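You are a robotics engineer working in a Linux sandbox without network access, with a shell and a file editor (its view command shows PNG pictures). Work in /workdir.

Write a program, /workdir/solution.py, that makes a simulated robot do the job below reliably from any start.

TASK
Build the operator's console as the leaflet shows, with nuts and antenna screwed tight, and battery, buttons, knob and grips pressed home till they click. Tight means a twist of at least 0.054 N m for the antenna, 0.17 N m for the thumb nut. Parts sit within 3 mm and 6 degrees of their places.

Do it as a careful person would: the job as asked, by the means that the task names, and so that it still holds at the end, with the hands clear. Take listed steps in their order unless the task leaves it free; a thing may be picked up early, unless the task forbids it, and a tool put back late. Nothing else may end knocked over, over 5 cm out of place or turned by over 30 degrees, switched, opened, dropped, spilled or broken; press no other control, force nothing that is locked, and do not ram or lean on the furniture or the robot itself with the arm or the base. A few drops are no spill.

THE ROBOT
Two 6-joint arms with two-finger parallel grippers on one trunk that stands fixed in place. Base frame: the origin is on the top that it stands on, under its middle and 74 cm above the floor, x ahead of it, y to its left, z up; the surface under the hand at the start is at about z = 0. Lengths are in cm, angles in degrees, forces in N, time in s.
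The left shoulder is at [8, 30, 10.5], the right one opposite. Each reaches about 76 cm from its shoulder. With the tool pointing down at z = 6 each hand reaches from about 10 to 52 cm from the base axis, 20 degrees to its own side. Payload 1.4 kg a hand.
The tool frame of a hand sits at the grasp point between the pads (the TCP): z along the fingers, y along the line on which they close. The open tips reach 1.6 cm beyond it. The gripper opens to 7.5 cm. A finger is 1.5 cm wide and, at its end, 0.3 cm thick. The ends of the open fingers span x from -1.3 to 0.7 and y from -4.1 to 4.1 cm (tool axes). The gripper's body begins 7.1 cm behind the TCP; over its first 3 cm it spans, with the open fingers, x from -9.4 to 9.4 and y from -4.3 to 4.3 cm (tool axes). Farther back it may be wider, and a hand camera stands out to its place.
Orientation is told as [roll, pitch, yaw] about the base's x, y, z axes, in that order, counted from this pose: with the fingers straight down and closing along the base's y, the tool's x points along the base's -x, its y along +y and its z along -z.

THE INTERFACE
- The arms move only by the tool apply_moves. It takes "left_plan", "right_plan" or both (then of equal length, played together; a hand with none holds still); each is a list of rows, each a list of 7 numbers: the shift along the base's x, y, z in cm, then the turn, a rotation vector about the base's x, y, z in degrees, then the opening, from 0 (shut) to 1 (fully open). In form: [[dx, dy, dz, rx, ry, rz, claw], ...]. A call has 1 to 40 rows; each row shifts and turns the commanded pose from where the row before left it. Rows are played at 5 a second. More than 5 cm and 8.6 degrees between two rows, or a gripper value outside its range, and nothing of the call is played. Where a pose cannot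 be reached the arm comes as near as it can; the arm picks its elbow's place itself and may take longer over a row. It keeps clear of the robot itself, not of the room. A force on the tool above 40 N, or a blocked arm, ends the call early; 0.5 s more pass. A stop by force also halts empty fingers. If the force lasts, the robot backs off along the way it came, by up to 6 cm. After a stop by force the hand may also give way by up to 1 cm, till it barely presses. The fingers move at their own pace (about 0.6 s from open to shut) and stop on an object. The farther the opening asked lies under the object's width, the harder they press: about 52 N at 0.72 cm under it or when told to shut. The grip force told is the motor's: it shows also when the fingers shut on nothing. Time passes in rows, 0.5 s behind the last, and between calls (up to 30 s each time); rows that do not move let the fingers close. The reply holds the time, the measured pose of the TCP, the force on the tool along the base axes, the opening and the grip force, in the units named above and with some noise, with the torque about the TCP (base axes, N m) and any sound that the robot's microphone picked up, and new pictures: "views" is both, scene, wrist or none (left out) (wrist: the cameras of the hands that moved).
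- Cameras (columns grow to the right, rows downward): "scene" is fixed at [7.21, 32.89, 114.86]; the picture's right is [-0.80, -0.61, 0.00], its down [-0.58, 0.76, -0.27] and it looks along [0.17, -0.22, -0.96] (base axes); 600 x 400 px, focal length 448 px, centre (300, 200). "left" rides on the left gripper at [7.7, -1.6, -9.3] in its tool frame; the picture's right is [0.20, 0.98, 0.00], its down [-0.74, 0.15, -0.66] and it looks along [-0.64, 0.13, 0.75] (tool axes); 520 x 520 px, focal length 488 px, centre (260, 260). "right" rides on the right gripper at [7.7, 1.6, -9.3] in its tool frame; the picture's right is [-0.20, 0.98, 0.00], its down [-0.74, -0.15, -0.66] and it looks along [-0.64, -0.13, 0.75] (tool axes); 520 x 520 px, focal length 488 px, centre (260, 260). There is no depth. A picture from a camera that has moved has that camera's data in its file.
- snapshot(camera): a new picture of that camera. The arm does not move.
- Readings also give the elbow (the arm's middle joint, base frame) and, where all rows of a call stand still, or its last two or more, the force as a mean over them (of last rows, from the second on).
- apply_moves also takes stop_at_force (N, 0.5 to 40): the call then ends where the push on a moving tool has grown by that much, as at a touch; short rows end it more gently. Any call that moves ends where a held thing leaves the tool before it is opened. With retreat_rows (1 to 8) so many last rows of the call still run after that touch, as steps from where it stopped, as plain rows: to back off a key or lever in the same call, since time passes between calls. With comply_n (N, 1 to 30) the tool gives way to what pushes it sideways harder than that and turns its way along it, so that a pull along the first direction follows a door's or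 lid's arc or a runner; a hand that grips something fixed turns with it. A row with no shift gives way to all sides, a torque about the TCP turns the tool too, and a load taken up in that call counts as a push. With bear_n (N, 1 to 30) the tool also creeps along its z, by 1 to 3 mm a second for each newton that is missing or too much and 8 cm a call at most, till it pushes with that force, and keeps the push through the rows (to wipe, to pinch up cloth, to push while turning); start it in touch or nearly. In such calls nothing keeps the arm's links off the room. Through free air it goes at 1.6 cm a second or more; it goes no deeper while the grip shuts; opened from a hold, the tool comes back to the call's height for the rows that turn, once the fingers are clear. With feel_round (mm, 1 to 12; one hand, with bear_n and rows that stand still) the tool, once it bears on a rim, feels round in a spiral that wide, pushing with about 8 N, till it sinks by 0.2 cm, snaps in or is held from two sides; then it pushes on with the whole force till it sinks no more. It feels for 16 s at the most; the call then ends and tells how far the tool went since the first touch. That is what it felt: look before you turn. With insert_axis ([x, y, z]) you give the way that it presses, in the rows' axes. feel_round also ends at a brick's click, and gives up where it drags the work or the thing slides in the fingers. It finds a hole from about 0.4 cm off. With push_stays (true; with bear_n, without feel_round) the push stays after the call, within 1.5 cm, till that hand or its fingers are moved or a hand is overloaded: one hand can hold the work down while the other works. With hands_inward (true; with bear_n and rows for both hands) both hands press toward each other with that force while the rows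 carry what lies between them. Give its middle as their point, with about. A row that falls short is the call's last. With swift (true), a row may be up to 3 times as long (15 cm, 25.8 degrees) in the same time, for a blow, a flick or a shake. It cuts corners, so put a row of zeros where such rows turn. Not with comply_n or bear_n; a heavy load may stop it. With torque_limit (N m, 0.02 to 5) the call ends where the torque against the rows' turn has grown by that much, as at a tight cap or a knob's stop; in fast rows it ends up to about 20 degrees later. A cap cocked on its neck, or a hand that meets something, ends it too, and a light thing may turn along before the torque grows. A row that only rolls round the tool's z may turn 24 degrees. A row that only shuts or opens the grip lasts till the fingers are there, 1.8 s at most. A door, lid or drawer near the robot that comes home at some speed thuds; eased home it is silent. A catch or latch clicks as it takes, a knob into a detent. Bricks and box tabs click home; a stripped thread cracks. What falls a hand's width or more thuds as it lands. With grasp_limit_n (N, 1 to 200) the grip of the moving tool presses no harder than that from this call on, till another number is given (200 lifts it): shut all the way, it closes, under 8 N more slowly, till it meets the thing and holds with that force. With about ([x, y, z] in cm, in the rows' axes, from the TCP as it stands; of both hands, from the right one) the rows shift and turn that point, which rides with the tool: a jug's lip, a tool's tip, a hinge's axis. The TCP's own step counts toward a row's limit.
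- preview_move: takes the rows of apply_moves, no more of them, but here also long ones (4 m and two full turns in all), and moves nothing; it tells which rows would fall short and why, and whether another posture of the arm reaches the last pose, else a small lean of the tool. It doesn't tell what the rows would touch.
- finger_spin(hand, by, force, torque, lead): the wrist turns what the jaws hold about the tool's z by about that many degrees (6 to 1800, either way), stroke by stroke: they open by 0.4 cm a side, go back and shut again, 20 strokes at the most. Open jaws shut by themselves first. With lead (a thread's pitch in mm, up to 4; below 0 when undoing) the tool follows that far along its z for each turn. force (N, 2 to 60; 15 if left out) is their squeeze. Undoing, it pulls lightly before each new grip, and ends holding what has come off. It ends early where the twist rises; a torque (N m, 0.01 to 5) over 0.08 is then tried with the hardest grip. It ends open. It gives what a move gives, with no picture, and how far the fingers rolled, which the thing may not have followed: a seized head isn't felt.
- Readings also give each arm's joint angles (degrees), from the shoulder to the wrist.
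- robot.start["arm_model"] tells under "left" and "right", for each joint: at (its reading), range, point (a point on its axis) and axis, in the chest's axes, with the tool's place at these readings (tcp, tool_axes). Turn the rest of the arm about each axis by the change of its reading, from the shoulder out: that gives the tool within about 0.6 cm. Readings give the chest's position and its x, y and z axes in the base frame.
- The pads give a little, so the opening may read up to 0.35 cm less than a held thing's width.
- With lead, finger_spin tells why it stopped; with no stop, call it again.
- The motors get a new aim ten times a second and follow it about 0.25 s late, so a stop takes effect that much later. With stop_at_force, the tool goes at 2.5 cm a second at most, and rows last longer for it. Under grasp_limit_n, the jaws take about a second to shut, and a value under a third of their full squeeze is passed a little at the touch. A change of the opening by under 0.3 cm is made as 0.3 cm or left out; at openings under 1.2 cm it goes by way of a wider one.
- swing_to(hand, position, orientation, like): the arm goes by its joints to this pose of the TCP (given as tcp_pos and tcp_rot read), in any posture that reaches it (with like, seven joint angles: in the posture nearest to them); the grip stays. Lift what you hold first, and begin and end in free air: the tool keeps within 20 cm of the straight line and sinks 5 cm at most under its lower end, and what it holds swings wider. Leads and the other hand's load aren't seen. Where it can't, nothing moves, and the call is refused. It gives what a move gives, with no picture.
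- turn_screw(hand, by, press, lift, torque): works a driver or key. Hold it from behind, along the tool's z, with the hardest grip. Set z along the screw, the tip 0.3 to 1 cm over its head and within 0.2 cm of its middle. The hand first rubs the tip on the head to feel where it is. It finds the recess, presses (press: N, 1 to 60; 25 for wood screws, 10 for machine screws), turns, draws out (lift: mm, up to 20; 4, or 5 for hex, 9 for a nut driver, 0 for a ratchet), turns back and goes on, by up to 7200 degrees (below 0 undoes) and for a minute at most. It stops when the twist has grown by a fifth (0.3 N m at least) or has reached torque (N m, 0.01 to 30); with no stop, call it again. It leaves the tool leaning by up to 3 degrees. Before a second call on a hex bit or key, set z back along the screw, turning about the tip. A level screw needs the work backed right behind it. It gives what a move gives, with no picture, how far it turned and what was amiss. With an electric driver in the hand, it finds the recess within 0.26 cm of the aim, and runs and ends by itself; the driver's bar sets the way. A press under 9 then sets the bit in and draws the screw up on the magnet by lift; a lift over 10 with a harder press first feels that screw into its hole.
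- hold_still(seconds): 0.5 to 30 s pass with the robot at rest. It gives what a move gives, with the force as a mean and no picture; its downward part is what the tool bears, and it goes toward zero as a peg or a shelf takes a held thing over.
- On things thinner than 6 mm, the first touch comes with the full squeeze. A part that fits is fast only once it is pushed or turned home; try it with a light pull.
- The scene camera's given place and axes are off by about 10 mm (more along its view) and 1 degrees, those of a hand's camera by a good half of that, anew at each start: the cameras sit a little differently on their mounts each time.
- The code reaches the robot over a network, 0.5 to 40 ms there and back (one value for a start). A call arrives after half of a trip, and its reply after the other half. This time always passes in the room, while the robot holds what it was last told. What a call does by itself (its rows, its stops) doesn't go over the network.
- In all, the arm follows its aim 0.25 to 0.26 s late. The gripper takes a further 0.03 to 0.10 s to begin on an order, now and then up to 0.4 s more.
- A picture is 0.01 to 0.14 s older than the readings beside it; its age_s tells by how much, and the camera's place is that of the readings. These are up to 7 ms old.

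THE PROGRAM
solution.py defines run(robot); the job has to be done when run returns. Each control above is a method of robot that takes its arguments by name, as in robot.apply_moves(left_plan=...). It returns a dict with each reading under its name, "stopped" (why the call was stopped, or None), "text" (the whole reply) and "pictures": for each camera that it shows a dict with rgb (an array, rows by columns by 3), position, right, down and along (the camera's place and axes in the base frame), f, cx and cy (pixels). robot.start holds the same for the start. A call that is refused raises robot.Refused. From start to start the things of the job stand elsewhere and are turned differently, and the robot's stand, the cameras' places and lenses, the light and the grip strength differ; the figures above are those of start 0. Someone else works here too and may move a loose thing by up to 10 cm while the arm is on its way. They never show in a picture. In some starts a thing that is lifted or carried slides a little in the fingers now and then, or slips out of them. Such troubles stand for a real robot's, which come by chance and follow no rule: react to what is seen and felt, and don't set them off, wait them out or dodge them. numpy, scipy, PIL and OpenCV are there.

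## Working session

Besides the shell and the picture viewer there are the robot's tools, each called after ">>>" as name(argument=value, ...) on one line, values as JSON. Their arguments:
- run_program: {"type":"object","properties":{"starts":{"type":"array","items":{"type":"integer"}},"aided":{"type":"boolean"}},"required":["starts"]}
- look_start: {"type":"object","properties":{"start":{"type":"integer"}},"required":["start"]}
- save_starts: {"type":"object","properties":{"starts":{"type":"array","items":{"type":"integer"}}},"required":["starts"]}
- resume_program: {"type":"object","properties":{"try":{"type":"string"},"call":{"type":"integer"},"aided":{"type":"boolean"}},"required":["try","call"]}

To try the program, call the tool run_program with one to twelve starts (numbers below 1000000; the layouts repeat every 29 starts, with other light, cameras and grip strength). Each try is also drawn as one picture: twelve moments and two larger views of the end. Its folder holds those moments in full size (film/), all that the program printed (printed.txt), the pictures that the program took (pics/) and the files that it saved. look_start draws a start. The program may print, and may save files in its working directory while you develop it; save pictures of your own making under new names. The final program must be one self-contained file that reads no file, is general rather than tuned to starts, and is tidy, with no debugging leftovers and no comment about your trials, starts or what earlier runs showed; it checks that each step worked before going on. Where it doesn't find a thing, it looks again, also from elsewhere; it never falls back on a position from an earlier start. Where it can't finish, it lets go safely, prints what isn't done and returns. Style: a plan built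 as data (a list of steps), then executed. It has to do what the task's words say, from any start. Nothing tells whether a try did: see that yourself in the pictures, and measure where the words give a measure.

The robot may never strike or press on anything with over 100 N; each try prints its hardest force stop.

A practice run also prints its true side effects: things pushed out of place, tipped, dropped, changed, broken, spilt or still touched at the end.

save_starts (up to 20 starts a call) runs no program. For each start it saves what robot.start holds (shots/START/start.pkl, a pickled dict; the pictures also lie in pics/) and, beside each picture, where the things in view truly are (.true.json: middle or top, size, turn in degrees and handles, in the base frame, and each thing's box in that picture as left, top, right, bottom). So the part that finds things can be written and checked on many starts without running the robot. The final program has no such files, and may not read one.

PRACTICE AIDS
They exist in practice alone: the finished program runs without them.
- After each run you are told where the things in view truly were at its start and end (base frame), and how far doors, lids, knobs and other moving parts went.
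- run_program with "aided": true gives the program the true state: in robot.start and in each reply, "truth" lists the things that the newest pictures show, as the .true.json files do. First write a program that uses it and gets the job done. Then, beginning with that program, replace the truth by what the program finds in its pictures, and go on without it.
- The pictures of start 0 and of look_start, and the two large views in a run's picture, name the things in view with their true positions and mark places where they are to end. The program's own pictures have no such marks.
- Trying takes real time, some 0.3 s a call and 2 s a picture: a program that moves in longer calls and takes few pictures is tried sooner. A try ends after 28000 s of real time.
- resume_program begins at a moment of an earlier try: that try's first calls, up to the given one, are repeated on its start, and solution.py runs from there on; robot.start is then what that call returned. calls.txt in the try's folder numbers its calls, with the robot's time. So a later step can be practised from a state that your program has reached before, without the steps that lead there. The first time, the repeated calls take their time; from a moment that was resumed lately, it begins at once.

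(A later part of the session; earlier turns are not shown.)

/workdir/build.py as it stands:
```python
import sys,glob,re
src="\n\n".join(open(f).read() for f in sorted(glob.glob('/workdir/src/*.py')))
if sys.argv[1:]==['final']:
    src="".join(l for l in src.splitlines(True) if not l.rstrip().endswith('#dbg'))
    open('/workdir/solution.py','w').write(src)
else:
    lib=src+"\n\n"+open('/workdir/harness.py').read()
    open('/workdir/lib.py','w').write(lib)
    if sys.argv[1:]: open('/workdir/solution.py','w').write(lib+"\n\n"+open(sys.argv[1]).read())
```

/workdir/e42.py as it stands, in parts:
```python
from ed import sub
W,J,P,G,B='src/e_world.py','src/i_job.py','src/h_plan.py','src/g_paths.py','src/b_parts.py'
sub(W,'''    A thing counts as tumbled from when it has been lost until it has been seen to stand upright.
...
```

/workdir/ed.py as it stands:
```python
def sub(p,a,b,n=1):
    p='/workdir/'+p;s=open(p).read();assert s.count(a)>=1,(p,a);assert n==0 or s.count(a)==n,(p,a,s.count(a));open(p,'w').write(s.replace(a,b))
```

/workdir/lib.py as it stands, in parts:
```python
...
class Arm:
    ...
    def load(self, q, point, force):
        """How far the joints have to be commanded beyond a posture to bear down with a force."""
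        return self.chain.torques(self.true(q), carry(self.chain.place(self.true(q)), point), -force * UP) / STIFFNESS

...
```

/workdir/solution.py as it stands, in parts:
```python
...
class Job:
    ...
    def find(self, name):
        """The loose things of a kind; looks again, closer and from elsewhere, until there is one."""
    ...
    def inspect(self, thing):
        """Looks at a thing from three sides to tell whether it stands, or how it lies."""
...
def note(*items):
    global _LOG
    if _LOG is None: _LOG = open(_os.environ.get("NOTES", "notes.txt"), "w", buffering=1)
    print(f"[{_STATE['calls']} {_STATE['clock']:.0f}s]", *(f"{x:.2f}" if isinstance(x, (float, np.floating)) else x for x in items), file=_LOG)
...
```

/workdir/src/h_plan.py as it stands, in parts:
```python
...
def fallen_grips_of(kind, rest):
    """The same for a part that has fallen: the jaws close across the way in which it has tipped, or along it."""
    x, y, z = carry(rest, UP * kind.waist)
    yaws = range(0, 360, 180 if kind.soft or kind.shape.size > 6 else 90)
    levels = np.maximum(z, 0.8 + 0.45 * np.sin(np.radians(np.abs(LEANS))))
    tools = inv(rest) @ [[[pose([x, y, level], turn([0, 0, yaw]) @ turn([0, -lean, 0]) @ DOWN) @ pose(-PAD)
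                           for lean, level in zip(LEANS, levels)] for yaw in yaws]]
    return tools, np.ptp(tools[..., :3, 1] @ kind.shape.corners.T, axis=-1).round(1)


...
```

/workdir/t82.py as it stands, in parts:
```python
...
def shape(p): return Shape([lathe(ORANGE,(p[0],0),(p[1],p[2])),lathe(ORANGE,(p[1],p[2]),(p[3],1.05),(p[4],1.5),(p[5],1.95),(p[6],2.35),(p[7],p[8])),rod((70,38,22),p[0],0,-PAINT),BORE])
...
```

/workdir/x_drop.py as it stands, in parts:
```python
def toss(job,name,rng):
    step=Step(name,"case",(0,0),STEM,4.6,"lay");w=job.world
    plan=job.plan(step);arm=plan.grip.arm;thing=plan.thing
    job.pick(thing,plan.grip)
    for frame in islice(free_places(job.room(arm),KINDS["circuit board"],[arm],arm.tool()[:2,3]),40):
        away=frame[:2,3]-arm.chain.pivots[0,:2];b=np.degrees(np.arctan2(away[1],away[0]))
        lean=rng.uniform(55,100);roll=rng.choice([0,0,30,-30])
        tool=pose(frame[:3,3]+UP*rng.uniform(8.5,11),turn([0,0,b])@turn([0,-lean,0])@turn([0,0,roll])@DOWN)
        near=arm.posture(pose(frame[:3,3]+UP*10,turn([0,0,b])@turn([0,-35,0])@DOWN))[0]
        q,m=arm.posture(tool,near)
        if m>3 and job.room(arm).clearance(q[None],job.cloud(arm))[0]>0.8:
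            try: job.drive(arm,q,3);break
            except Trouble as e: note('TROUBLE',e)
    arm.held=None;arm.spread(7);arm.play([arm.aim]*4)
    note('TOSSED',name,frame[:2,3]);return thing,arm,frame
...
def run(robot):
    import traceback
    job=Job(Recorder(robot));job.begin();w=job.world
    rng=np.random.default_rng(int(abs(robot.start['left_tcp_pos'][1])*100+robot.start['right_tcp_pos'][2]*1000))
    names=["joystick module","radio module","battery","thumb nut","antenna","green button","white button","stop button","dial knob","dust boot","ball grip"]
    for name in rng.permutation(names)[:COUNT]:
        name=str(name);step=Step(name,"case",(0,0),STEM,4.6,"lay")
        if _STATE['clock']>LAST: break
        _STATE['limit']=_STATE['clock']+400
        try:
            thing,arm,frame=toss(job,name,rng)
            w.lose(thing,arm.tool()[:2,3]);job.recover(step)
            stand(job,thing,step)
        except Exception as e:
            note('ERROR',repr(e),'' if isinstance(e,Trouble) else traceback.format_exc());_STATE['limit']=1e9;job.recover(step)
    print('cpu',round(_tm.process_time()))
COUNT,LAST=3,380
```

View /workdir/tmp/s.png

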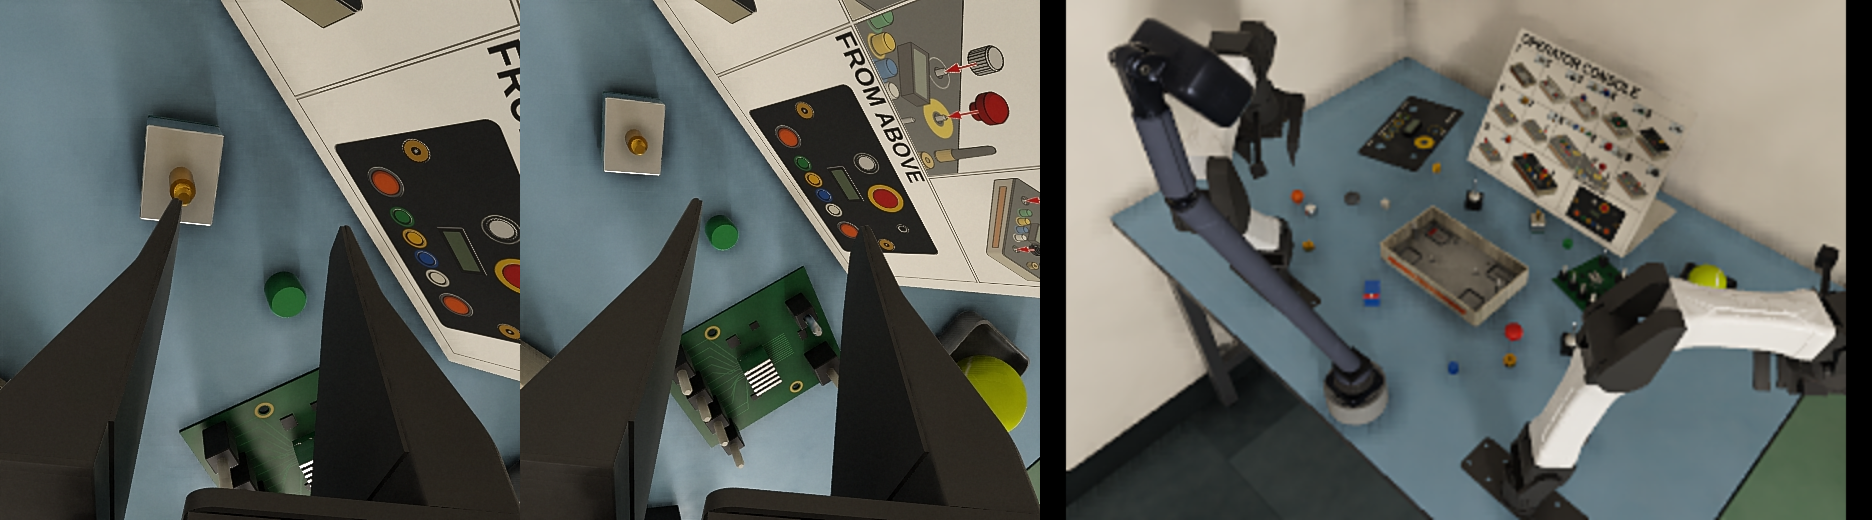

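```bash
cd /workdir; grep -h "DRIFT" runs/03[5-9]_start*/notes.txt | cut -c1-100 | head; grep -n "def margin" -A8 src/d_arm.py; python - <<'E'
import pickle,glob,numpy as np
A=[]
for run in glob.glob('runs/037_start*'):
    f=open(run+'/log.pkl','rb')
    while True:
        try: name,k,r=pickle.load(f)
        except EOFError: break
        for s,g in (('left',1),('right',-1)):
            if s+'_plan' in k and name=='apply_moves': A.append([*r[s+'_joint angles'][4:],g])
A=np.array(A)
for lo in range(-130,130,20):
    m=(A[:,2]>=lo)&(A[:,2]<lo+20)
    if m.any(): print(lo,m.sum(),'max pitch',A[m,0].max(),'at yaw>100:',A[m&(A[:,1]>100),0].max(initial=0),'yaw<80',A[m&(A[:,1]<80),0].max(initial=0))
E
```

```text
[5 16s] DRIFT [-0.03  0.36 -0.32  0.45 -0.2   3.8 ]
[50 116s] DRIFT [ 0.01 -0.96  1.74  3.17  0.14 -0.16]
[87 174s] DRIFT [-0.98  0.29  0.92 -7.6   6.    0.06]
[90 178s] DRIFT [-1.27  0.69  0.46 -6.01  6.57  0.26]
[93 184s] DRIFT [-1.39  0.45  0.76 -6.2   6.84 -1.25]
[96 190s] DRIFT [-1.47  1.85  1.15 -5.46  7.05 -1.43]
[99 194s] DRIFT [-1.43  0.96  1.46 -5.52  6.83 -1.99]
[102 198s] DRIFT [-1.16  0.39  1.58 -5.14  5.61 -0.59]
[105 203s] DRIFT [ 0.42  3.26  3.03 -5.55 -0.03  0.84]
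[165 414s] DRIFT [ 0.82  0.33 -0.27 -0.54  0.58  3.87]
56:    def margin(self, q):
57-        return np.minimum(q - self.range[:, 0], self.range[:, 1] - q).min(-1)
58-
59-    def motions(self, q, point):
60-        """How a degree of each joint shifts a point of the tool and turns the tool."""
61-        tool, pivots, axes = self.links(q)
62-        return np.c_[np.radians(np.cross(axes, carry(tool, point) - pivots)), axes]
63-
64-    def torques(self, q, point, force):
-130 460 max pitch 85.1 at yaw>100: 83.9 yaw<80 0.0
-110 912 max pitch 85.9 at yaw>100: 83.1 yaw<80 0.0
-90 701 max pitch 84.8 at yaw>100: 84.0 yaw<80 65.6
-70 840 max pitch 86.2 at yaw>100: 79.0 yaw<80 79.4
-50 829 max pitch 87.7 at yaw>100: 87.7 yaw<80 72.3
-30 420 max pitch 85.7 at yaw>100: 0.0 yaw<80 0.0
-10 773 max pitch 85.7 at yaw>100: 0.0 yaw<80 0.0
10 573 max pitch 86.4 at yaw>100: 51.4 yaw<80 0.0
30 655 max pitch 85.8 at yaw>100: 66.1 yaw<80 85.0
50 569 max pitch 85.6 at yaw>100: 82.9 yaw<80 81.1
70 818 max pitch 85.8 at yaw>100: 0.0 yaw<80 84.3
90 1130 max pitch 85.7 at yaw>100: 0.0 yaw<80 85.7
110 488 max pitch 84.3 at yaw>100: 0.0 yaw<80 82.1
```

```bash
cd /workdir; python - <<'E'
import pickle,glob,numpy as np
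A=[]
for run in glob.glob('runs/03[679]_start*')+glob.glob('runs/040_start*'):
    f=open(run+'/log.pkl','rb')
    while True:
        try: name,k,r=pickle.load(f)
        except Exception: break
        for s,g in (('left',1),('right',-1)):
            if s+'_plan' in k and name=='apply_moves': A.append([*r[s+'_joint angles'][4:],g])
A=np.array(A)
for lo in range(50,135,5):
    m=(A[:,1]>=lo)&(A[:,1]<lo+5)
    print(lo,[(int((m&(A[:,3]==g)).sum()),float(A[m&(A[:,3]==g),0].max(initial=0))) for g in (1,-1)],end='; ')
E
grep -l DRIFT runs/03[5-9]_start*/notes.txt; python - <<'E'
import pickle,numpy as np
f=open('/workdir/runs/040_start6/log.pkl','rb');n,k,r=pickle.load(f);print(r['arm_model']['left']['range'])
E
```

```text
50 [(322, 84.0), (302, 84.3)]; 55 [(77, 84.1), (66, 83.9)]; 60 [(120, 83.9), (35, 84.2)]; 65 [(216, 84.1), (94, 83.7)]; 70 [(164, 85.0), (101, 84.4)]; 75 [(72, 83.4), (149, 85.7)]; 80 [(455, 86.4), (331, 86.0)]; 85 [(4551, 86.2), (4189, 86.2)]; 90 [(3274, 85.7), (3364, 86.2)]; 95 [(406, 85.6), (275, 85.9)]; 100 [(101, 85.5), (29, 84.6)]; 105 [(82, 87.7), (24, 83.1)]; 110 [(67, 87.6), (14, 81.9)]; 115 [(12, 73.3), (5, 83.9)]; 120 [(20, 83.1), (11, 70.3)]; 125 [(57, 83.4), (28, 84.0)]; 130 [(43, 85.0), (23, 83.7)]; runs/035_start15/notes.txt
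runs/036_start1/notes.txt
runs/036_start25/notes.txt
runs/036_start26/notes.txt
runs/036_start27/notes.txt
runs/037_start18/notes.txt
runs/037_start21/notes.txt
runs/038_start21/notes.txt
[[-148.0, 173.0], [-88.0, 118.0], [0.0, 0.0], [2.0, 175.0], [-88.0, 88.0], [2.0, 178.0], [-118.0, 118.0]]
```

```bash
cd /workdir; python - <<'E'
from ed import sub
sub('x_drop.py','''    names=["joystick module","radio module","battery","thumb nut","antenna","green button","white button","stop button","dial knob","dust boot","ball grip"]
''','''    names=["radio module","battery","antenna","stop button","dust boot","ball grip"]
    for name in ("ball grip","dust boot"):
        try: job.inspect(job.find(name)[0])
        except Trouble as e: note('ERROR',repr(e))
''')
sub('x_drop.py','lean=rng.uniform(55,100);roll=rng.choice([0,0,30,-30])','lean=rng.uniform(75,110);roll=rng.choice([0,0,30,-30])')
sub('x_drop.py','COUNT,LAST=3,380','COUNT,LAST=4,420')
sub('x_drop.py',"+400","+300")
sub('src/h_plan.py','kind.shape.size > 6 else','kind.shape.corners[:, 2].max() > 5 else')
E
python build.py x_drop.py && python -m py_compile solution.py; mkdir -p backup/src_09; cp src/*.py backup/src_09/
```

```text
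(no output)
```

>>> run_program(starts=[9,10,11,12,13,14,16,17], aided=true)

```text
start 9: the program ran to its end; ended at 436 s after 162 calls; force stops 0; side effects: none; picture: runs/041_start9/film.png
truly, at the start (base frame, cm): circuit board middle [46.9, -21.5, 2.1], turned 55.0 degrees; face panel middle [45.0, 33.7, 1.0], turned -80.0 degrees; joystick module middle [49.9, 0.0, 3.6], turned -96.0 degrees; dust boot middle [20.3, 6.4, 1.0], turned -110.0 degrees; joystick module middle [14.1, 0.8, 3.6], turned 95.0 degrees; dust boot middle [18.5, -28.1, 1.0], turned 44.0 degrees; battery middle [50.8, -6.1, 1.2], turned 57.0 degrees; antenna middle [32.2, -39.3, 3.1], turned -96.0 degrees; ball grip middle [15.0, 15.9, 1.4], turned -51.0 degrees; thumb nut middle [25.5, 34.9, 0.8], turned -170.0 degrees; ball grip middle [8.5, -12.9, 1.4], turned 51.0 degrees; thumb nut middle [7.7, -5.4, 0.8], turned 57.0 degrees; green button middle [35.0, -19.6, 0.7], turned 115.0 degrees; yellow button middle [7.9, 17.6, 0.7], turned -93.0 degrees; blue button middle [45.1, -1.8, 0.7], turned -166.0 degrees; dial knob middle [25.3, 30.8, 0.9], turned 95.0 degrees
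truly, at the end (base frame, cm): circuit board middle [46.9, -21.5, 2.1], turned 55.0 degrees; face panel middle [45.0, 33.7, 1.0], turned -80.0 degrees; radio module middle [46.3, 14.3, 2.3], turned 129.0 degrees; joystick module middle [49.9, 0.0, 3.6], turned -96.0 degrees; dust boot middle [18.5, -28.1, 1.0], turned 44.0 degrees; battery middle [50.8, -6.1, 1.2], turned 57.0 degrees; antenna middle [42.1, -44.9, 3.1], turned -52.0 degrees; ball grip middle [15.0, 15.9, 1.4], turned -51.0 degrees; ball grip middle [8.5, -12.9, 1.4], turned 51.0 degrees; thumb nut middle [7.7, -5.4, 0.8], turned 57.0 degrees; green button middle [35.0, -19.6, 0.7], turned 115.0 degrees; blue button middle [45.1, -1.8, 0.7], turned -166.0 degrees; dial knob middle [25.3, 30.8, 0.9], turned 95.0 degrees; stop button middle [32.0, -44.8, 1.2], turned -172.0 degrees; tennis ball middle [50.6, -40.2, 3.7], turned 74.0 degrees; grey dish middle [50.6, -40.2, 1.1], turned -106.0 degrees
cpu 100

start 10: the program ran to its end; ended at 613 s after 215 calls; force stops 0; side effects: none; picture: runs/041_start10/film.png
truly, at the start (base frame, cm): circuit board middle [42.4, -20.7, 2.1], turned -90.0 degrees; face panel middle [45.9, 38.6, 1.0], turned -93.0 degrees; radio module middle [46.8, 4.0, 2.3], turned -12.0 degrees; joystick module middle [18.1, 12.6, 3.6], turned -170.0 degrees; joystick module middle [50.4, -7.5, 3.6], turned 147.0 degrees; dust boot middle [14.7, -8.6, 1.0], turned 164.0 degrees; battery middle [46.8, 10.2, 1.2], turned 73.0 degrees; antenna middle [30.9, -36.2, 3.1], turned -98.0 degrees; ball grip middle [19.2, 32.0, 1.4], turned -137.0 degrees; thumb nut middle [16.5, 23.6, 0.8], turned -58.0 degrees; ball grip middle [18.4, -1.4, 1.4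], turned -179.0 degrees; thumb nut middle [14.3, 7.4, 0.8], turned -152.0 degrees; green button middle [35.0, -12.6, 0.7], turned -67.0 degrees; yellow button middle [53.5, 17.4, 0.7], turned -33.0 degrees; blue button middle [22.0, -24.3, 0.7], turned -179.0 degrees; white button middle [29.7, 24.9, 0.7], turned -86.0 degrees
truly, at the end (base frame, cm): circuit board middle [42.4, -20.7, 2.1], turned -90.0 degrees; face panel middle [45.9, 38.6, 1.0], turned -93.0 degrees; radio module middle [47.0, 4.0, 2.3], turned -12.0 degrees; joystick module middle [18.1, 12.6, 3.6], turned -170.0 degrees; joystick module middle [50.4, -7.5, 3.6], turned 147.0 degrees; dust boot middle [14.7, -8.6, 1.0], turned 164.0 degrees; battery middle [46.8, 10.2, 1.2], turned 73.0 degrees; antenna middle [41.6, -45.4, 0.6], turned -167.0 degrees; ball grip middle [19.2, 32.0, 1.4], turned -137.0 degrees; thumb nut middle [16.5, 23.6, 0.8], turned -58.0 degrees; ball grip middle [18.4, -1.4, 1.4], turned -179.0 degrees; thumb nut middle [14.3, 7.4, 0.8], turned -152.0 degrees; green button middle [35.0, -12.6, 0.7], turned -67.0 degrees; yellow button middle [53.5, 17.4, 0.7], turned -33.0 degrees; blue button middle [22.0, -24.3, 0.7], turned -179.0 degrees; white button middle [29.7, 24.9, 0.7], turned -86.0 degrees
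cpu 134

start 11: the program ran to its end; ended at 659 s after 229 calls; force stops 0; side effects: none; picture: runs/041_start11/film.png
truly, at the start (base frame, cm): circuit board middle [40.0, -19.2, 2.1], turned 83.0 degrees; face panel middle [47.9, 41.2, 1.0], turned -132.0 degrees; radio module middle [47.3, -5.9, 2.3], turned 153.0 degrees; joystick module middle [15.7, 35.4, 3.6], turned -174.0 degrees; dust boot middle [46.9, 21.2, 1.0], turned 143.0 degrees; dust boot middle [12.3, -23.5, 1.0], turned -81.0 degrees; battery middle [40.9, 8.6, 1.2], turned 178.0 degrees; antenna middle [28.1, -36.2, 3.1], turned -107.0 degrees; thumb nut middle [2.9, 17.3, 0.8], turned 128.0 degrees; ball grip middle [33.1, -41.8, 1.4], turned 8.0 degrees; thumb nut middle [28.1, -23.2, 0.8], turned 10.0 degrees; green button middle [29.5, -17.1, 0.7], turned -161.0 degrees; yellow button middle [30.5, 19.5, 0.7], turned 86.0 degrees; blue button middle [14.9, -32.7, 0.7], turned 23.0 degrees; white button middle [15.6, 42.7, 0.7], turned -172.0 degrees; dial knob middle [28.3, 23.8, 0.9], turned 96.0 degrees
truly, at the end (base frame, cm): circuit board middle [40.0, -19.2, 2.1], turned 83.0 degrees; face panel middle [47.9, 41.2, 1.0], turned -132.0 degrees; radio module middle [47.3, -5.9, 2.3], turned 153.0 degrees; joystick module middle [15.7, 35.4, 3.6], turned -174.0 degrees; dust boot middle [46.9, 21.2, 1.0], turned 143.0 degrees; joystick module middle [27.2, -44.5, 3.6], turned 119.0 degrees; dust boot middle [12.3, -23.5, 1.0], turned -81.0 degrees; battery middle [40.9, 8.6, 1.2], turned 178.0 degrees; antenna middle [44.5, -43.8, 0.6], turned -103.0 degrees; ball grip middle [37.5, 16.7, 1.4], turned 154.0 degrees; thumb nut middle [2.9, 17.3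, 0.8], turned 128.0 degrees; ball grip middle [33.1, -41.8, 1.4], turned 8.0 degrees; thumb nut middle [28.1, -23.2, 0.8], turned 10.0 degrees; green button middle [29.5, -17.1, 0.7], turned -161.0 degrees; yellow button middle [30.5, 19.5, 0.7], turned 86.0 degrees; blue button middle [14.9, -32.7, 0.7], turned 23.0 degrees
cpu 138

start 12: the program ran to its end; ended at 430 s after 145 calls; force stops 0; side effects: none; picture: runs/041_start12/film.png
truly, at the start (base frame, cm): circuit board middle [45.3, -14.7, 2.1], turned -102.0 degrees; face panel middle [45.6, 40.7, 1.0], turned -84.0 degrees; radio module middle [50.1, 5.3, 2.3], turned 169.0 degrees; joystick module middle [16.2, 31.7, 3.6], turned 119.0 degrees; dust boot middle [31.2, 37.7, 1.0], turned -24.0 degrees; joystick module middle [29.5, -35.2, 3.6], turned 137.0 degrees; dust boot middle [44.3, 11.4, 1.0], turned -103.0 degrees; battery middle [15.5, 9.3, 1.2], turned -83.0 degrees; antenna middle [38.9, -31.2, 3.1], turned -69.0 degrees; ball grip middle [14.2, 25.8, 1.4], turned -79.0 degrees; thumb nut middle [30.9, 56.8, 0.8], turned 16.0 degrees; ball grip middle [33.6, -17.7, 1.4], turned -153.0 degrees; green button middle [45.1, 6.6, 0.7], turned 166.0 degrees; yellow button middle [20.0, 17.6, 0.7], turned -89.0 degrees; blue button middle [31.9, -11.7, 0.7], turned -94.0 degrees; white button middle [25.0, 24.7, 0.7], turned -173.0 degrees
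truly, at the end (base frame, cm): circuit board middle [45.3, -14.7, 2.1], turned -102.0 degrees; face panel middle [45.6, 40.7, 1.0], turned -84.0 degrees; radio module middle [50.1, 5.3, 2.3], turned 169.0 degrees; joystick module middle [16.2, 31.7, 3.6], turned 119.0 degrees; dust boot middle [31.2, 37.7, 1.0], turned -24.0 degrees; joystick module middle [29.5, -35.2, 3.6], turned 137.0 degrees; dust boot middle [44.3, 11.4, 1.0], turned -103.0 degrees; battery middle [15.5, 9.3, 1.2], turned -83.0 degrees; antenna middle [43.5, -43.8, 0.6], turned 118.0 degrees; ball grip middle [14.2, 25.8, 1.4], turned -79.0 degrees; thumb nut middle [30.9, 56.8, 0.8], turned 16.0 degrees; ball grip middle [33.6, -17.7, 1.4], turned -153.0 degrees; green button middle [45.1, 6.6, 0.7], turned 166.0 degrees; yellow button middle [20.0, 17.6, 0.7], turned -89.0 degrees; blue button middle [31.9, -11.7, 0.7], turned -94.0 degrees; white button middle [25.0, 24.7, 0.7], turned -173.0 degrees
cpu 86

start 13: the program ran to its end; ended at 521 s after 182 calls; force stops 0; side effects: none; picture: runs/041_start13/film.png
truly, at the start (base frame, cm): circuit board middle [47.3, -19.7, 2.1], turned -92.0 degrees; face panel middle [42.5, 32.1, 1.0], turned -88.0 degrees; radio module middle [42.9, -7.5, 2.3], turned 81.0 degrees; joystick module middle [11.5, -8.8, 3.6], turned -31.0 degrees; dust boot middle [18.2, 5.1, 1.0], turned 59.0 degrees; joystick module middle [52.9, 6.7, 3.6], turned 120.0 degrees; dust boot middle [30.1, -25.3, 1.0], turned -132.0 degrees; battery middle [44.3, 9.4, 1.2], turned 0.0 degrees; antenna middle [28.6, -32.3, 3.1], turned -78.0 degrees; ball grip middle [10.4, 8.5, 1.4], turned 77.0 degrees; thumb nut middle [15.2, 13.1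, 0.8], turned 62.0 degrees; thumb nut middle [22.9, -19.6, 0.8], turned 75.0 degrees; green button middle [38.5, -13.9, 0.7], turned 83.0 degrees; yellow button middle [21.9, 39.2, 0.7], turned 110.0 degrees; blue button middle [20.8, -11.2, 0.7], turned 61.0 degrees; white button middle [48.6, 15.3, 0.7], turned 174.0 degrees
truly, at the end (base frame, cm): circuit board middle [47.3, -19.7, 2.1], turned -92.0 degrees; face panel middle [42.5, 32.1, 1.0], turned -88.0 degrees; radio module middle [42.9, -7.5, 2.3], turned 81.0 degrees; joystick module middle [11.5, -8.8, 3.6], turned -31.0 degrees; dust boot middle [18.2, 5.0, 1.0], turned 58.0 degrees; joystick module middle [52.9, 6.7, 3.6], turned 120.0 degrees; dust boot middle [30.1, -25.3, 1.0], turned -132.0 degrees; battery middle [44.3, 9.4, 1.2], turned 0.0 degrees; antenna middle [43.6, -42.1, 0.6], turned 100.0 degrees; ball grip middle [10.4, 8.5, 1.4], turned 77.0 degrees; thumb nut middle [15.2, 13.1, 0.8], turned 62.0 degrees; ball grip middle [13.5, -33.7, 1.4], turned -120.0 degrees; thumb nut middle [22.9, -19.6, 0.8], turned 75.0 degrees; green button middle [38.5, -13.9, 0.7], turned 83.0 degrees; blue button middle [20.8, -11.2, 0.7], turned 61.0 degrees; white button middle [48.6, 15.3, 0.7], turned 174.0 degrees
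cpu 100

start 14: the program ran to its end; ended at 516 s after 162 calls; force stops 0; side effects: none; picture: runs/041_start14/film.png
truly, at the start (base frame, cm): circuit board middle [46.6, -8.6, 2.1], turned -88.0 degrees; face panel middle [51.2, 57.7, 1.0], turned -99.0 degrees; radio module middle [31.6, -12.0, 2.3], turned 27.0 degrees; joystick module middle [35.2, 42.7, 3.6], turned -11.0 degrees; dust boot middle [26.5, 46.2, 1.0], turned 96.0 degrees; joystick module middle [18.0, 22.1, 3.6], turned 168.0 degrees; dust boot middle [14.2, 12.6, 1.0], turned -2.0 degrees; battery middle [43.0, 38.3, 1.2], turned -169.0 degrees; antenna middle [38.0, -24.3, 3.1], turned -107.0 degrees; ball grip middle [35.6, 50.3, 1.4], turned 1.0 degrees; thumb nut middle [25.5, 61.8, 0.8], turned 111.0 degrees; ball grip middle [31.7, -21.1, 1.4], turned -101.0 degrees; thumb nut middle [25.4, -1.0, 0.8], turned -112.0 degrees; green button middle [18.0, -17.8, 0.7], turned 90.0 degrees; yellow button middle [17.7, 32.3, 0.7], turned -106.0 degrees; blue button middle [11.8, 0.9, 0.7], turned -51.0 degrees
truly, at the end (base frame, cm): circuit board middle [46.6, -8.6, 2.1], turned -88.0 degrees; face panel middle [51.2, 57.7, 1.0], turned -99.0 degrees; radio module middle [31.6, -12.0, 2.3], turned 27.0 degrees; joystick module middle [35.4, 42.8, 3.6], turned -11.0 degrees; dust boot middle [26.4, 3.2, 1.0], turned -134.0 degrees; joystick module middle [18.0, 22.1, 3.6], turned 168.0 degrees; dust boot middle [14.2, 12.6, 1.0], turned -2.0 degrees; battery middle [43.0, 38.3, 1.2], turned -169.0 degrees; antenna middle [40.9, -45.9, 0.6], turned 35.0 degrees; ball grip middle [35.6, 50.3, 1.4], turned 1.0 degrees; thumb nut middle [25.5, 61.8,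 0.8], turned 111.0 degrees; ball grip middle [31.7, -21.1, 1.4], turned -101.0 degrees; thumb nut middle [25.4, -1.0, 0.8], turned -112.0 degrees; green button middle [18.0, -17.8, 0.7], turned 90.0 degrees; yellow button middle [17.7, 32.3, 0.7], turned -106.0 degrees; blue button middle [11.8, 0.9, 0.7], turned -51.0 degrees
cpu 98

start 16: the program ran to its end; ended at 490 s after 164 calls; force stops 0; side effects: none; picture: runs/041_start16/film.png
truly, at the start (base frame, cm): circuit board middle [48.4, -4.2, 2.1], turned 33.0 degrees; face panel middle [43.9, 49.5, 1.0], turned -97.0 degrees; radio module middle [23.5, -5.8, 2.3], turned 92.0 degrees; joystick module middle [19.0, 57.5, 3.6], turned -176.0 degrees; dust boot middle [31.3, 45.1, 1.0], turned -82.0 degrees; joystick module middle [15.5, 16.7, 3.6], turned 50.0 degrees; dust boot middle [35.5, -0.2, 1.0], turned 73.0 degrees; battery middle [48.7, 25.4, 1.2], turned 107.0 degrees; antenna middle [33.0, -23.3, 3.1], turned -72.0 degrees; ball grip middle [25.6, 46.7, 1.4], turned -6.0 degrees; thumb nut middle [45.2, 12.7, 0.8], turned 62.0 degrees; ball grip middle [6.4, -10.7, 1.4], turned 129.0 degrees; thumb nut middle [30.2, -3.6, 0.8], turned 105.0 degrees; green button middle [20.7, 0.9, 0.7], turned 30.0 degrees; yellow button middle [53.3, 15.3, 0.7], turned -148.0 degrees; blue button middle [52.2, 8.3, 0.7], turned 48.0 degrees
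truly, at the end (base frame, cm): circuit board middle [48.4, -4.2, 2.1], turned 33.0 degrees; face panel middle [43.9, 49.5, 1.0], turned -97.0 degrees; radio module middle [44.4, 25.5, 2.3], turned -170.0 degrees; dust boot middle [31.3, 45.1, 1.0], turned -82.0 degrees; joystick module middle [15.5, 16.7, 3.6], turned 50.0 degrees; dust boot middle [35.5, -0.2, 1.0], turned 73.0 degrees; battery middle [44.3, 18.4, 1.2], turned 2.0 degrees; antenna middle [33.0, -23.3, 3.1], turned -72.0 degrees; ball grip middle [25.6, 46.7, 1.4], turned -6.0 degrees; thumb nut middle [45.2, 12.7, 0.8], turned 62.0 degrees; thumb nut middle [30.2, -3.6, 0.8], turned 105.0 degrees; green button middle [20.7, 0.9, 0.7], turned 30.0 degrees; yellow button middle [53.3, 15.3, 0.7], turned -148.0 degrees; blue button middle [52.2, 8.3, 0.7], turned 48.0 degrees; white button middle [31.0, 38.6, 0.7], turned 107.0 degrees; dial knob middle [21.7, 34.0, 0.9], turned -28.0 degrees
cpu 120

start 17: the program ran to its end; ended at 544 s after 167 calls; force stops 0; side effects: none; picture: runs/041_start17/film.png
truly, at the start (base frame, cm): circuit board middle [44.1, -35.5, 2.1], turned -53.0 degrees; face panel middle [46.8, 17.9, 1.0], turned -93.0 degrees; radio module middle [29.5, -28.8, 2.3], turned -17.0 degrees; joystick module middle [32.6, 16.7, 3.6], turned -111.0 degrees; dust boot middle [13.1, 23.8, 1.0], turned -137.0 degrees; joystick module middle [8.5, -44.3, 3.6], turned 61.0 degrees; dust boot middle [16.4, -43.0, 1.0], turned -129.0 degrees; battery middle [31.1, 27.8, 1.2], turned -140.0 degrees; antenna middle [44.0, -52.7, 3.1], turned -92.0 degrees; ball grip middle [10.5, 4.4, 1.4], turned 88.0 degrees; thumb nut middle [36.5, 34.1, 0.8],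 turned 37.0 degrees; ball grip middle [30.1, -54.7, 1.4], turned 151.0 degrees; thumb nut middle [47.3, -21.8, 0.8], turned -3.0 degrees; green button middle [14.3, -13.8, 0.7], turned -120.0 degrees; yellow button middle [44.8, -14.0, 0.7], turned -107.0 degrees; blue button middle [16.4, -22.4, 0.7], turned 33.0 degrees
truly, at the end (base frame, cm): circuit board middle [44.1, -35.5, 2.1], turned -53.0 degrees; face panel middle [46.8, 17.9, 1.0], turned -93.0 degrees; radio module middle [29.5, -28.8, 2.3], turned -17.0 degrees; joystick module middle [32.6, 16.7, 3.6], turned -111.0 degrees; dust boot middle [13.1, 23.8, 1.0], turned -137.0 degrees; joystick module middle [8.5, -44.3, 3.6], turned 61.0 degrees; dust boot middle [16.4, -43.0, 1.0], turned -129.0 degrees; battery middle [31.1, 27.8, 1.2], turned -140.0 degrees; antenna middle [44.0, -52.7, 3.1], turned -92.0 degrees; ball grip middle [10.5, 4.4, 1.4], turned 88.0 degrees; thumb nut middle [36.5, 34.1, 0.8], turned 37.0 degrees; ball grip middle [30.3, -44.1, 1.4], turned -2.0 degrees; thumb nut middle [47.3, -21.8, 0.8], turned -3.0 degrees; green button middle [14.3, -13.8, 0.7], turned -120.0 degrees; yellow button middle [44.8, -14.0, 0.7], turned -107.0 degrees; blue button middle [16.4, -22.4, 0.7], turned 33.0 degrees
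cpu 115
```

```bash
cd /workdir; cat > dr.sh <<'E'
for d in runs/$1_start*; do echo -n "== ${d##*start} "; grep -E "TOSSED|STANDS|LIES|RIGHT|TROUBLE|ERROR|INSPECT" $d/notes.txt | sed -E 's/^\[([0-9]+) [0-9]+s\] /\1:/; s/INSPECT ([a-z]{4})[a-z ]*\[[^]]*\] r[0-9]+ tilt ([0-9]+) yaw [-0-9]+ \[([^]]*)\] opp [0-9]+ r[0-9]+ tilt ([0-9]+) yaw [-0-9]+ \[([^]]*)\].*/\1=\2(\3|\4:\5)/; s/TOSSED ([a-z]{4}).*/\n  TOSS \1/; s/RIGHT .* to ([0-9]+).*/to\1/; s/STANDS.*/OK/; s/\.//g; s/ +/ /g' | cut -c1-70 | tr '\n' ' ' | sed 's/ [0-9]*: *TOSS/\n  TOSS/g'; echo; done
E
bash dr.sh 041
```

```text
== 10 30:ball=0(60 60 55|64:39 42 55) 34:dust=0(68 62 63|180:28 28 28)
  TOSS radi 49:radi=0(74 72 96|90:16 13 13) 49:OK
  TOSS dust 70:dust=0(65 73 87|180:31 27 36) 70:OK
  TOSS stop 89:stop=0(31 38 59|56:48 6 21) 92:OK
  TOSS ante 105:ante=93(20 44 55|0:3 1 0) 105:to35 122:ante=93(26 20 62|0:1 1 0) 122:to35 140:ante=93(62 46 16|0:3 0 9) 140:to18 156:ante=93(58 45 36|0:3 0 2) 156:to35 176:ante=93(22 11 57|0:1 2 0) 176:to35 195:ante=93(25 36 54|0:1 3 0) 195:to35 213:ante=93(28 42 65|0:1 1 1) 213:to27 214:ERROR RuntimeError('dev time limit') Traceback (most recent call l 
== 11 31:ball=0(53 61 46|64:51 45 43) 34:dust=0(42 66 38|180:40 29 35)
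  TOSS ball 52:ball=64(28 39 52|96:22 61 34) 52:to1 70:ball=80(34 37 37|64:26 34 37) 70:to10 88:ball=0(64 50 51|64:39 60 46) 88:OK
  TOSS stop 103:stop=0(43 50 61|56:11 26 25) 103:OK
  TOSS ante 116:ante=93(20 36 18|0:3 2 0) 116:to23 131:ante=93(61 38 37|0:0 0 6) 131:to18 151:ante=93(14 13 53|0:1 1 0) 151:to35 169:ante=93(21 19 19|0:1 1 0) 169:to35 189:ante=93(24 16 51|0:1 1 0) 189:to35 210:ante=93(25 21 46|0:3 1 0) 210:to43 229:ERROR RuntimeError('dev time limit') Traceback (most recent call l 
== 12 27:INSPECT no views 27:ERROR Trouble('the ball grip cannot be made out') 31:dust=0(65 71 68|180:37 28 26)
  TOSS ante 45:ante=93(14 19 10|0:1 4 0) 45:to40 60:ante=93(63 51 36|0:0 0 6) 60:to18 77:ante=93(63 43 39|0:2 0 1) 77:to35 96:ante=93(65 36 38|0:2 0 1) 96:to35 115:ante=93(62 36 47|0:2 0 1) 115:to35 134:ante=93(61 37 42|0:2 0 1) 134:to27 142:ERROR RuntimeError('dev time limit') Traceback (most recent call l 
== 13 31:ball=0(54 55 54|64:55 42 34) 34:dust=0(76 73 69|180:35 35 40)
  TOSS dust 52:dust=0(79 68 80|180:35 35 41) 55:OK
  TOSS ante 71:ante=93(33 43 48|0:4 0 0) 71:to23 89:ante=93(54 47 13|0:0 0 9) 89:to18 109:ante=93(55 40 40|0:2 0 1) 109:to43 126:ante=93(60 40 32|0:1 0 2) 126:to51 151:ante=93(57 43 29|0:1 0 2) 151:to43 168:ante=93(59 37 28|0:1 0 3) 168:to51 182:ERROR RuntimeError('dev time limit') Traceback (most recent call l 
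== 14 29:ball=0(56 54 46|64:27 43 54) 32:dust=0(84 85 86|180:38 35 44)
  TOSS dust 56:dust=0(52 58 73|180:22 23 24) 56:OK
  TOSS ante 70:ante=93( 9 35 51|0:3 0 0) 70:to23 88:ante=93( 9 51 32|0:0 0 2) 88:to18 105:ante=93(11 29 33|0:1 1 0) 105:to35 162:ERROR RuntimeError('dev time limit') Traceback (most recent call l 
== 16 29:ball=0(56 61 53|64:39 41 53) 33:dust=0(65 82 98|180:32 34 45)
  TOSS batt 51:batt=180(34 67 73|180:34 67 73) 54:to110 72:batt=90(71 41 47|90:72 35 11) 72:to10 123:batt=0(84 64 63|180:27 21 27) 123:OK
  TOSS radi 141:radi=90(85 88 85|90:61 38 54) 144:to25 164:radi=0( 91 119 124|90:13 14 9) 164:OK 
== 17 29:ball=0(57 48 59|112:46 51 47) 29:INSPECT no views 29:ERROR Trouble('the dust boot cannot be made out')
  TOSS ball 52:ball=80(46 44 55|64:57 26 54) 52:to15 71:ball=0(52 50 50|64:54 45 38) 71:OK 84:TROUBLE stopped in row 14 (right hand): the held thing left the too
  TOSS stop 144:TROUBLE the stop button is nowhere to be seen 167:ERROR RuntimeError('dev time limit') Traceback (most recent call l 
== 9 31:ball=0(44 53 53|64:44 45 43) 34:dust=0(61 62 51|180:30 33 35)
  TOSS dust 73:dust=0(37 67 43|180:27 31 28) 73:OK
  TOSS radi 89:radi=0(107 104 113|90:20 15 8) 89:OK 93:ERROR Trouble('the stop button is not where it was') 
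  TOSS ante 109:ante=93(15 50 60|0:3 0 1) 109:to23 130:ante=93(14 19 62|0:0 1 0) 130:to27 146:ante=93(13 45 59|0:1 0 0) 146:to8 162:ante=0(39 35 46|93:0 0 2) 162:OK 
```

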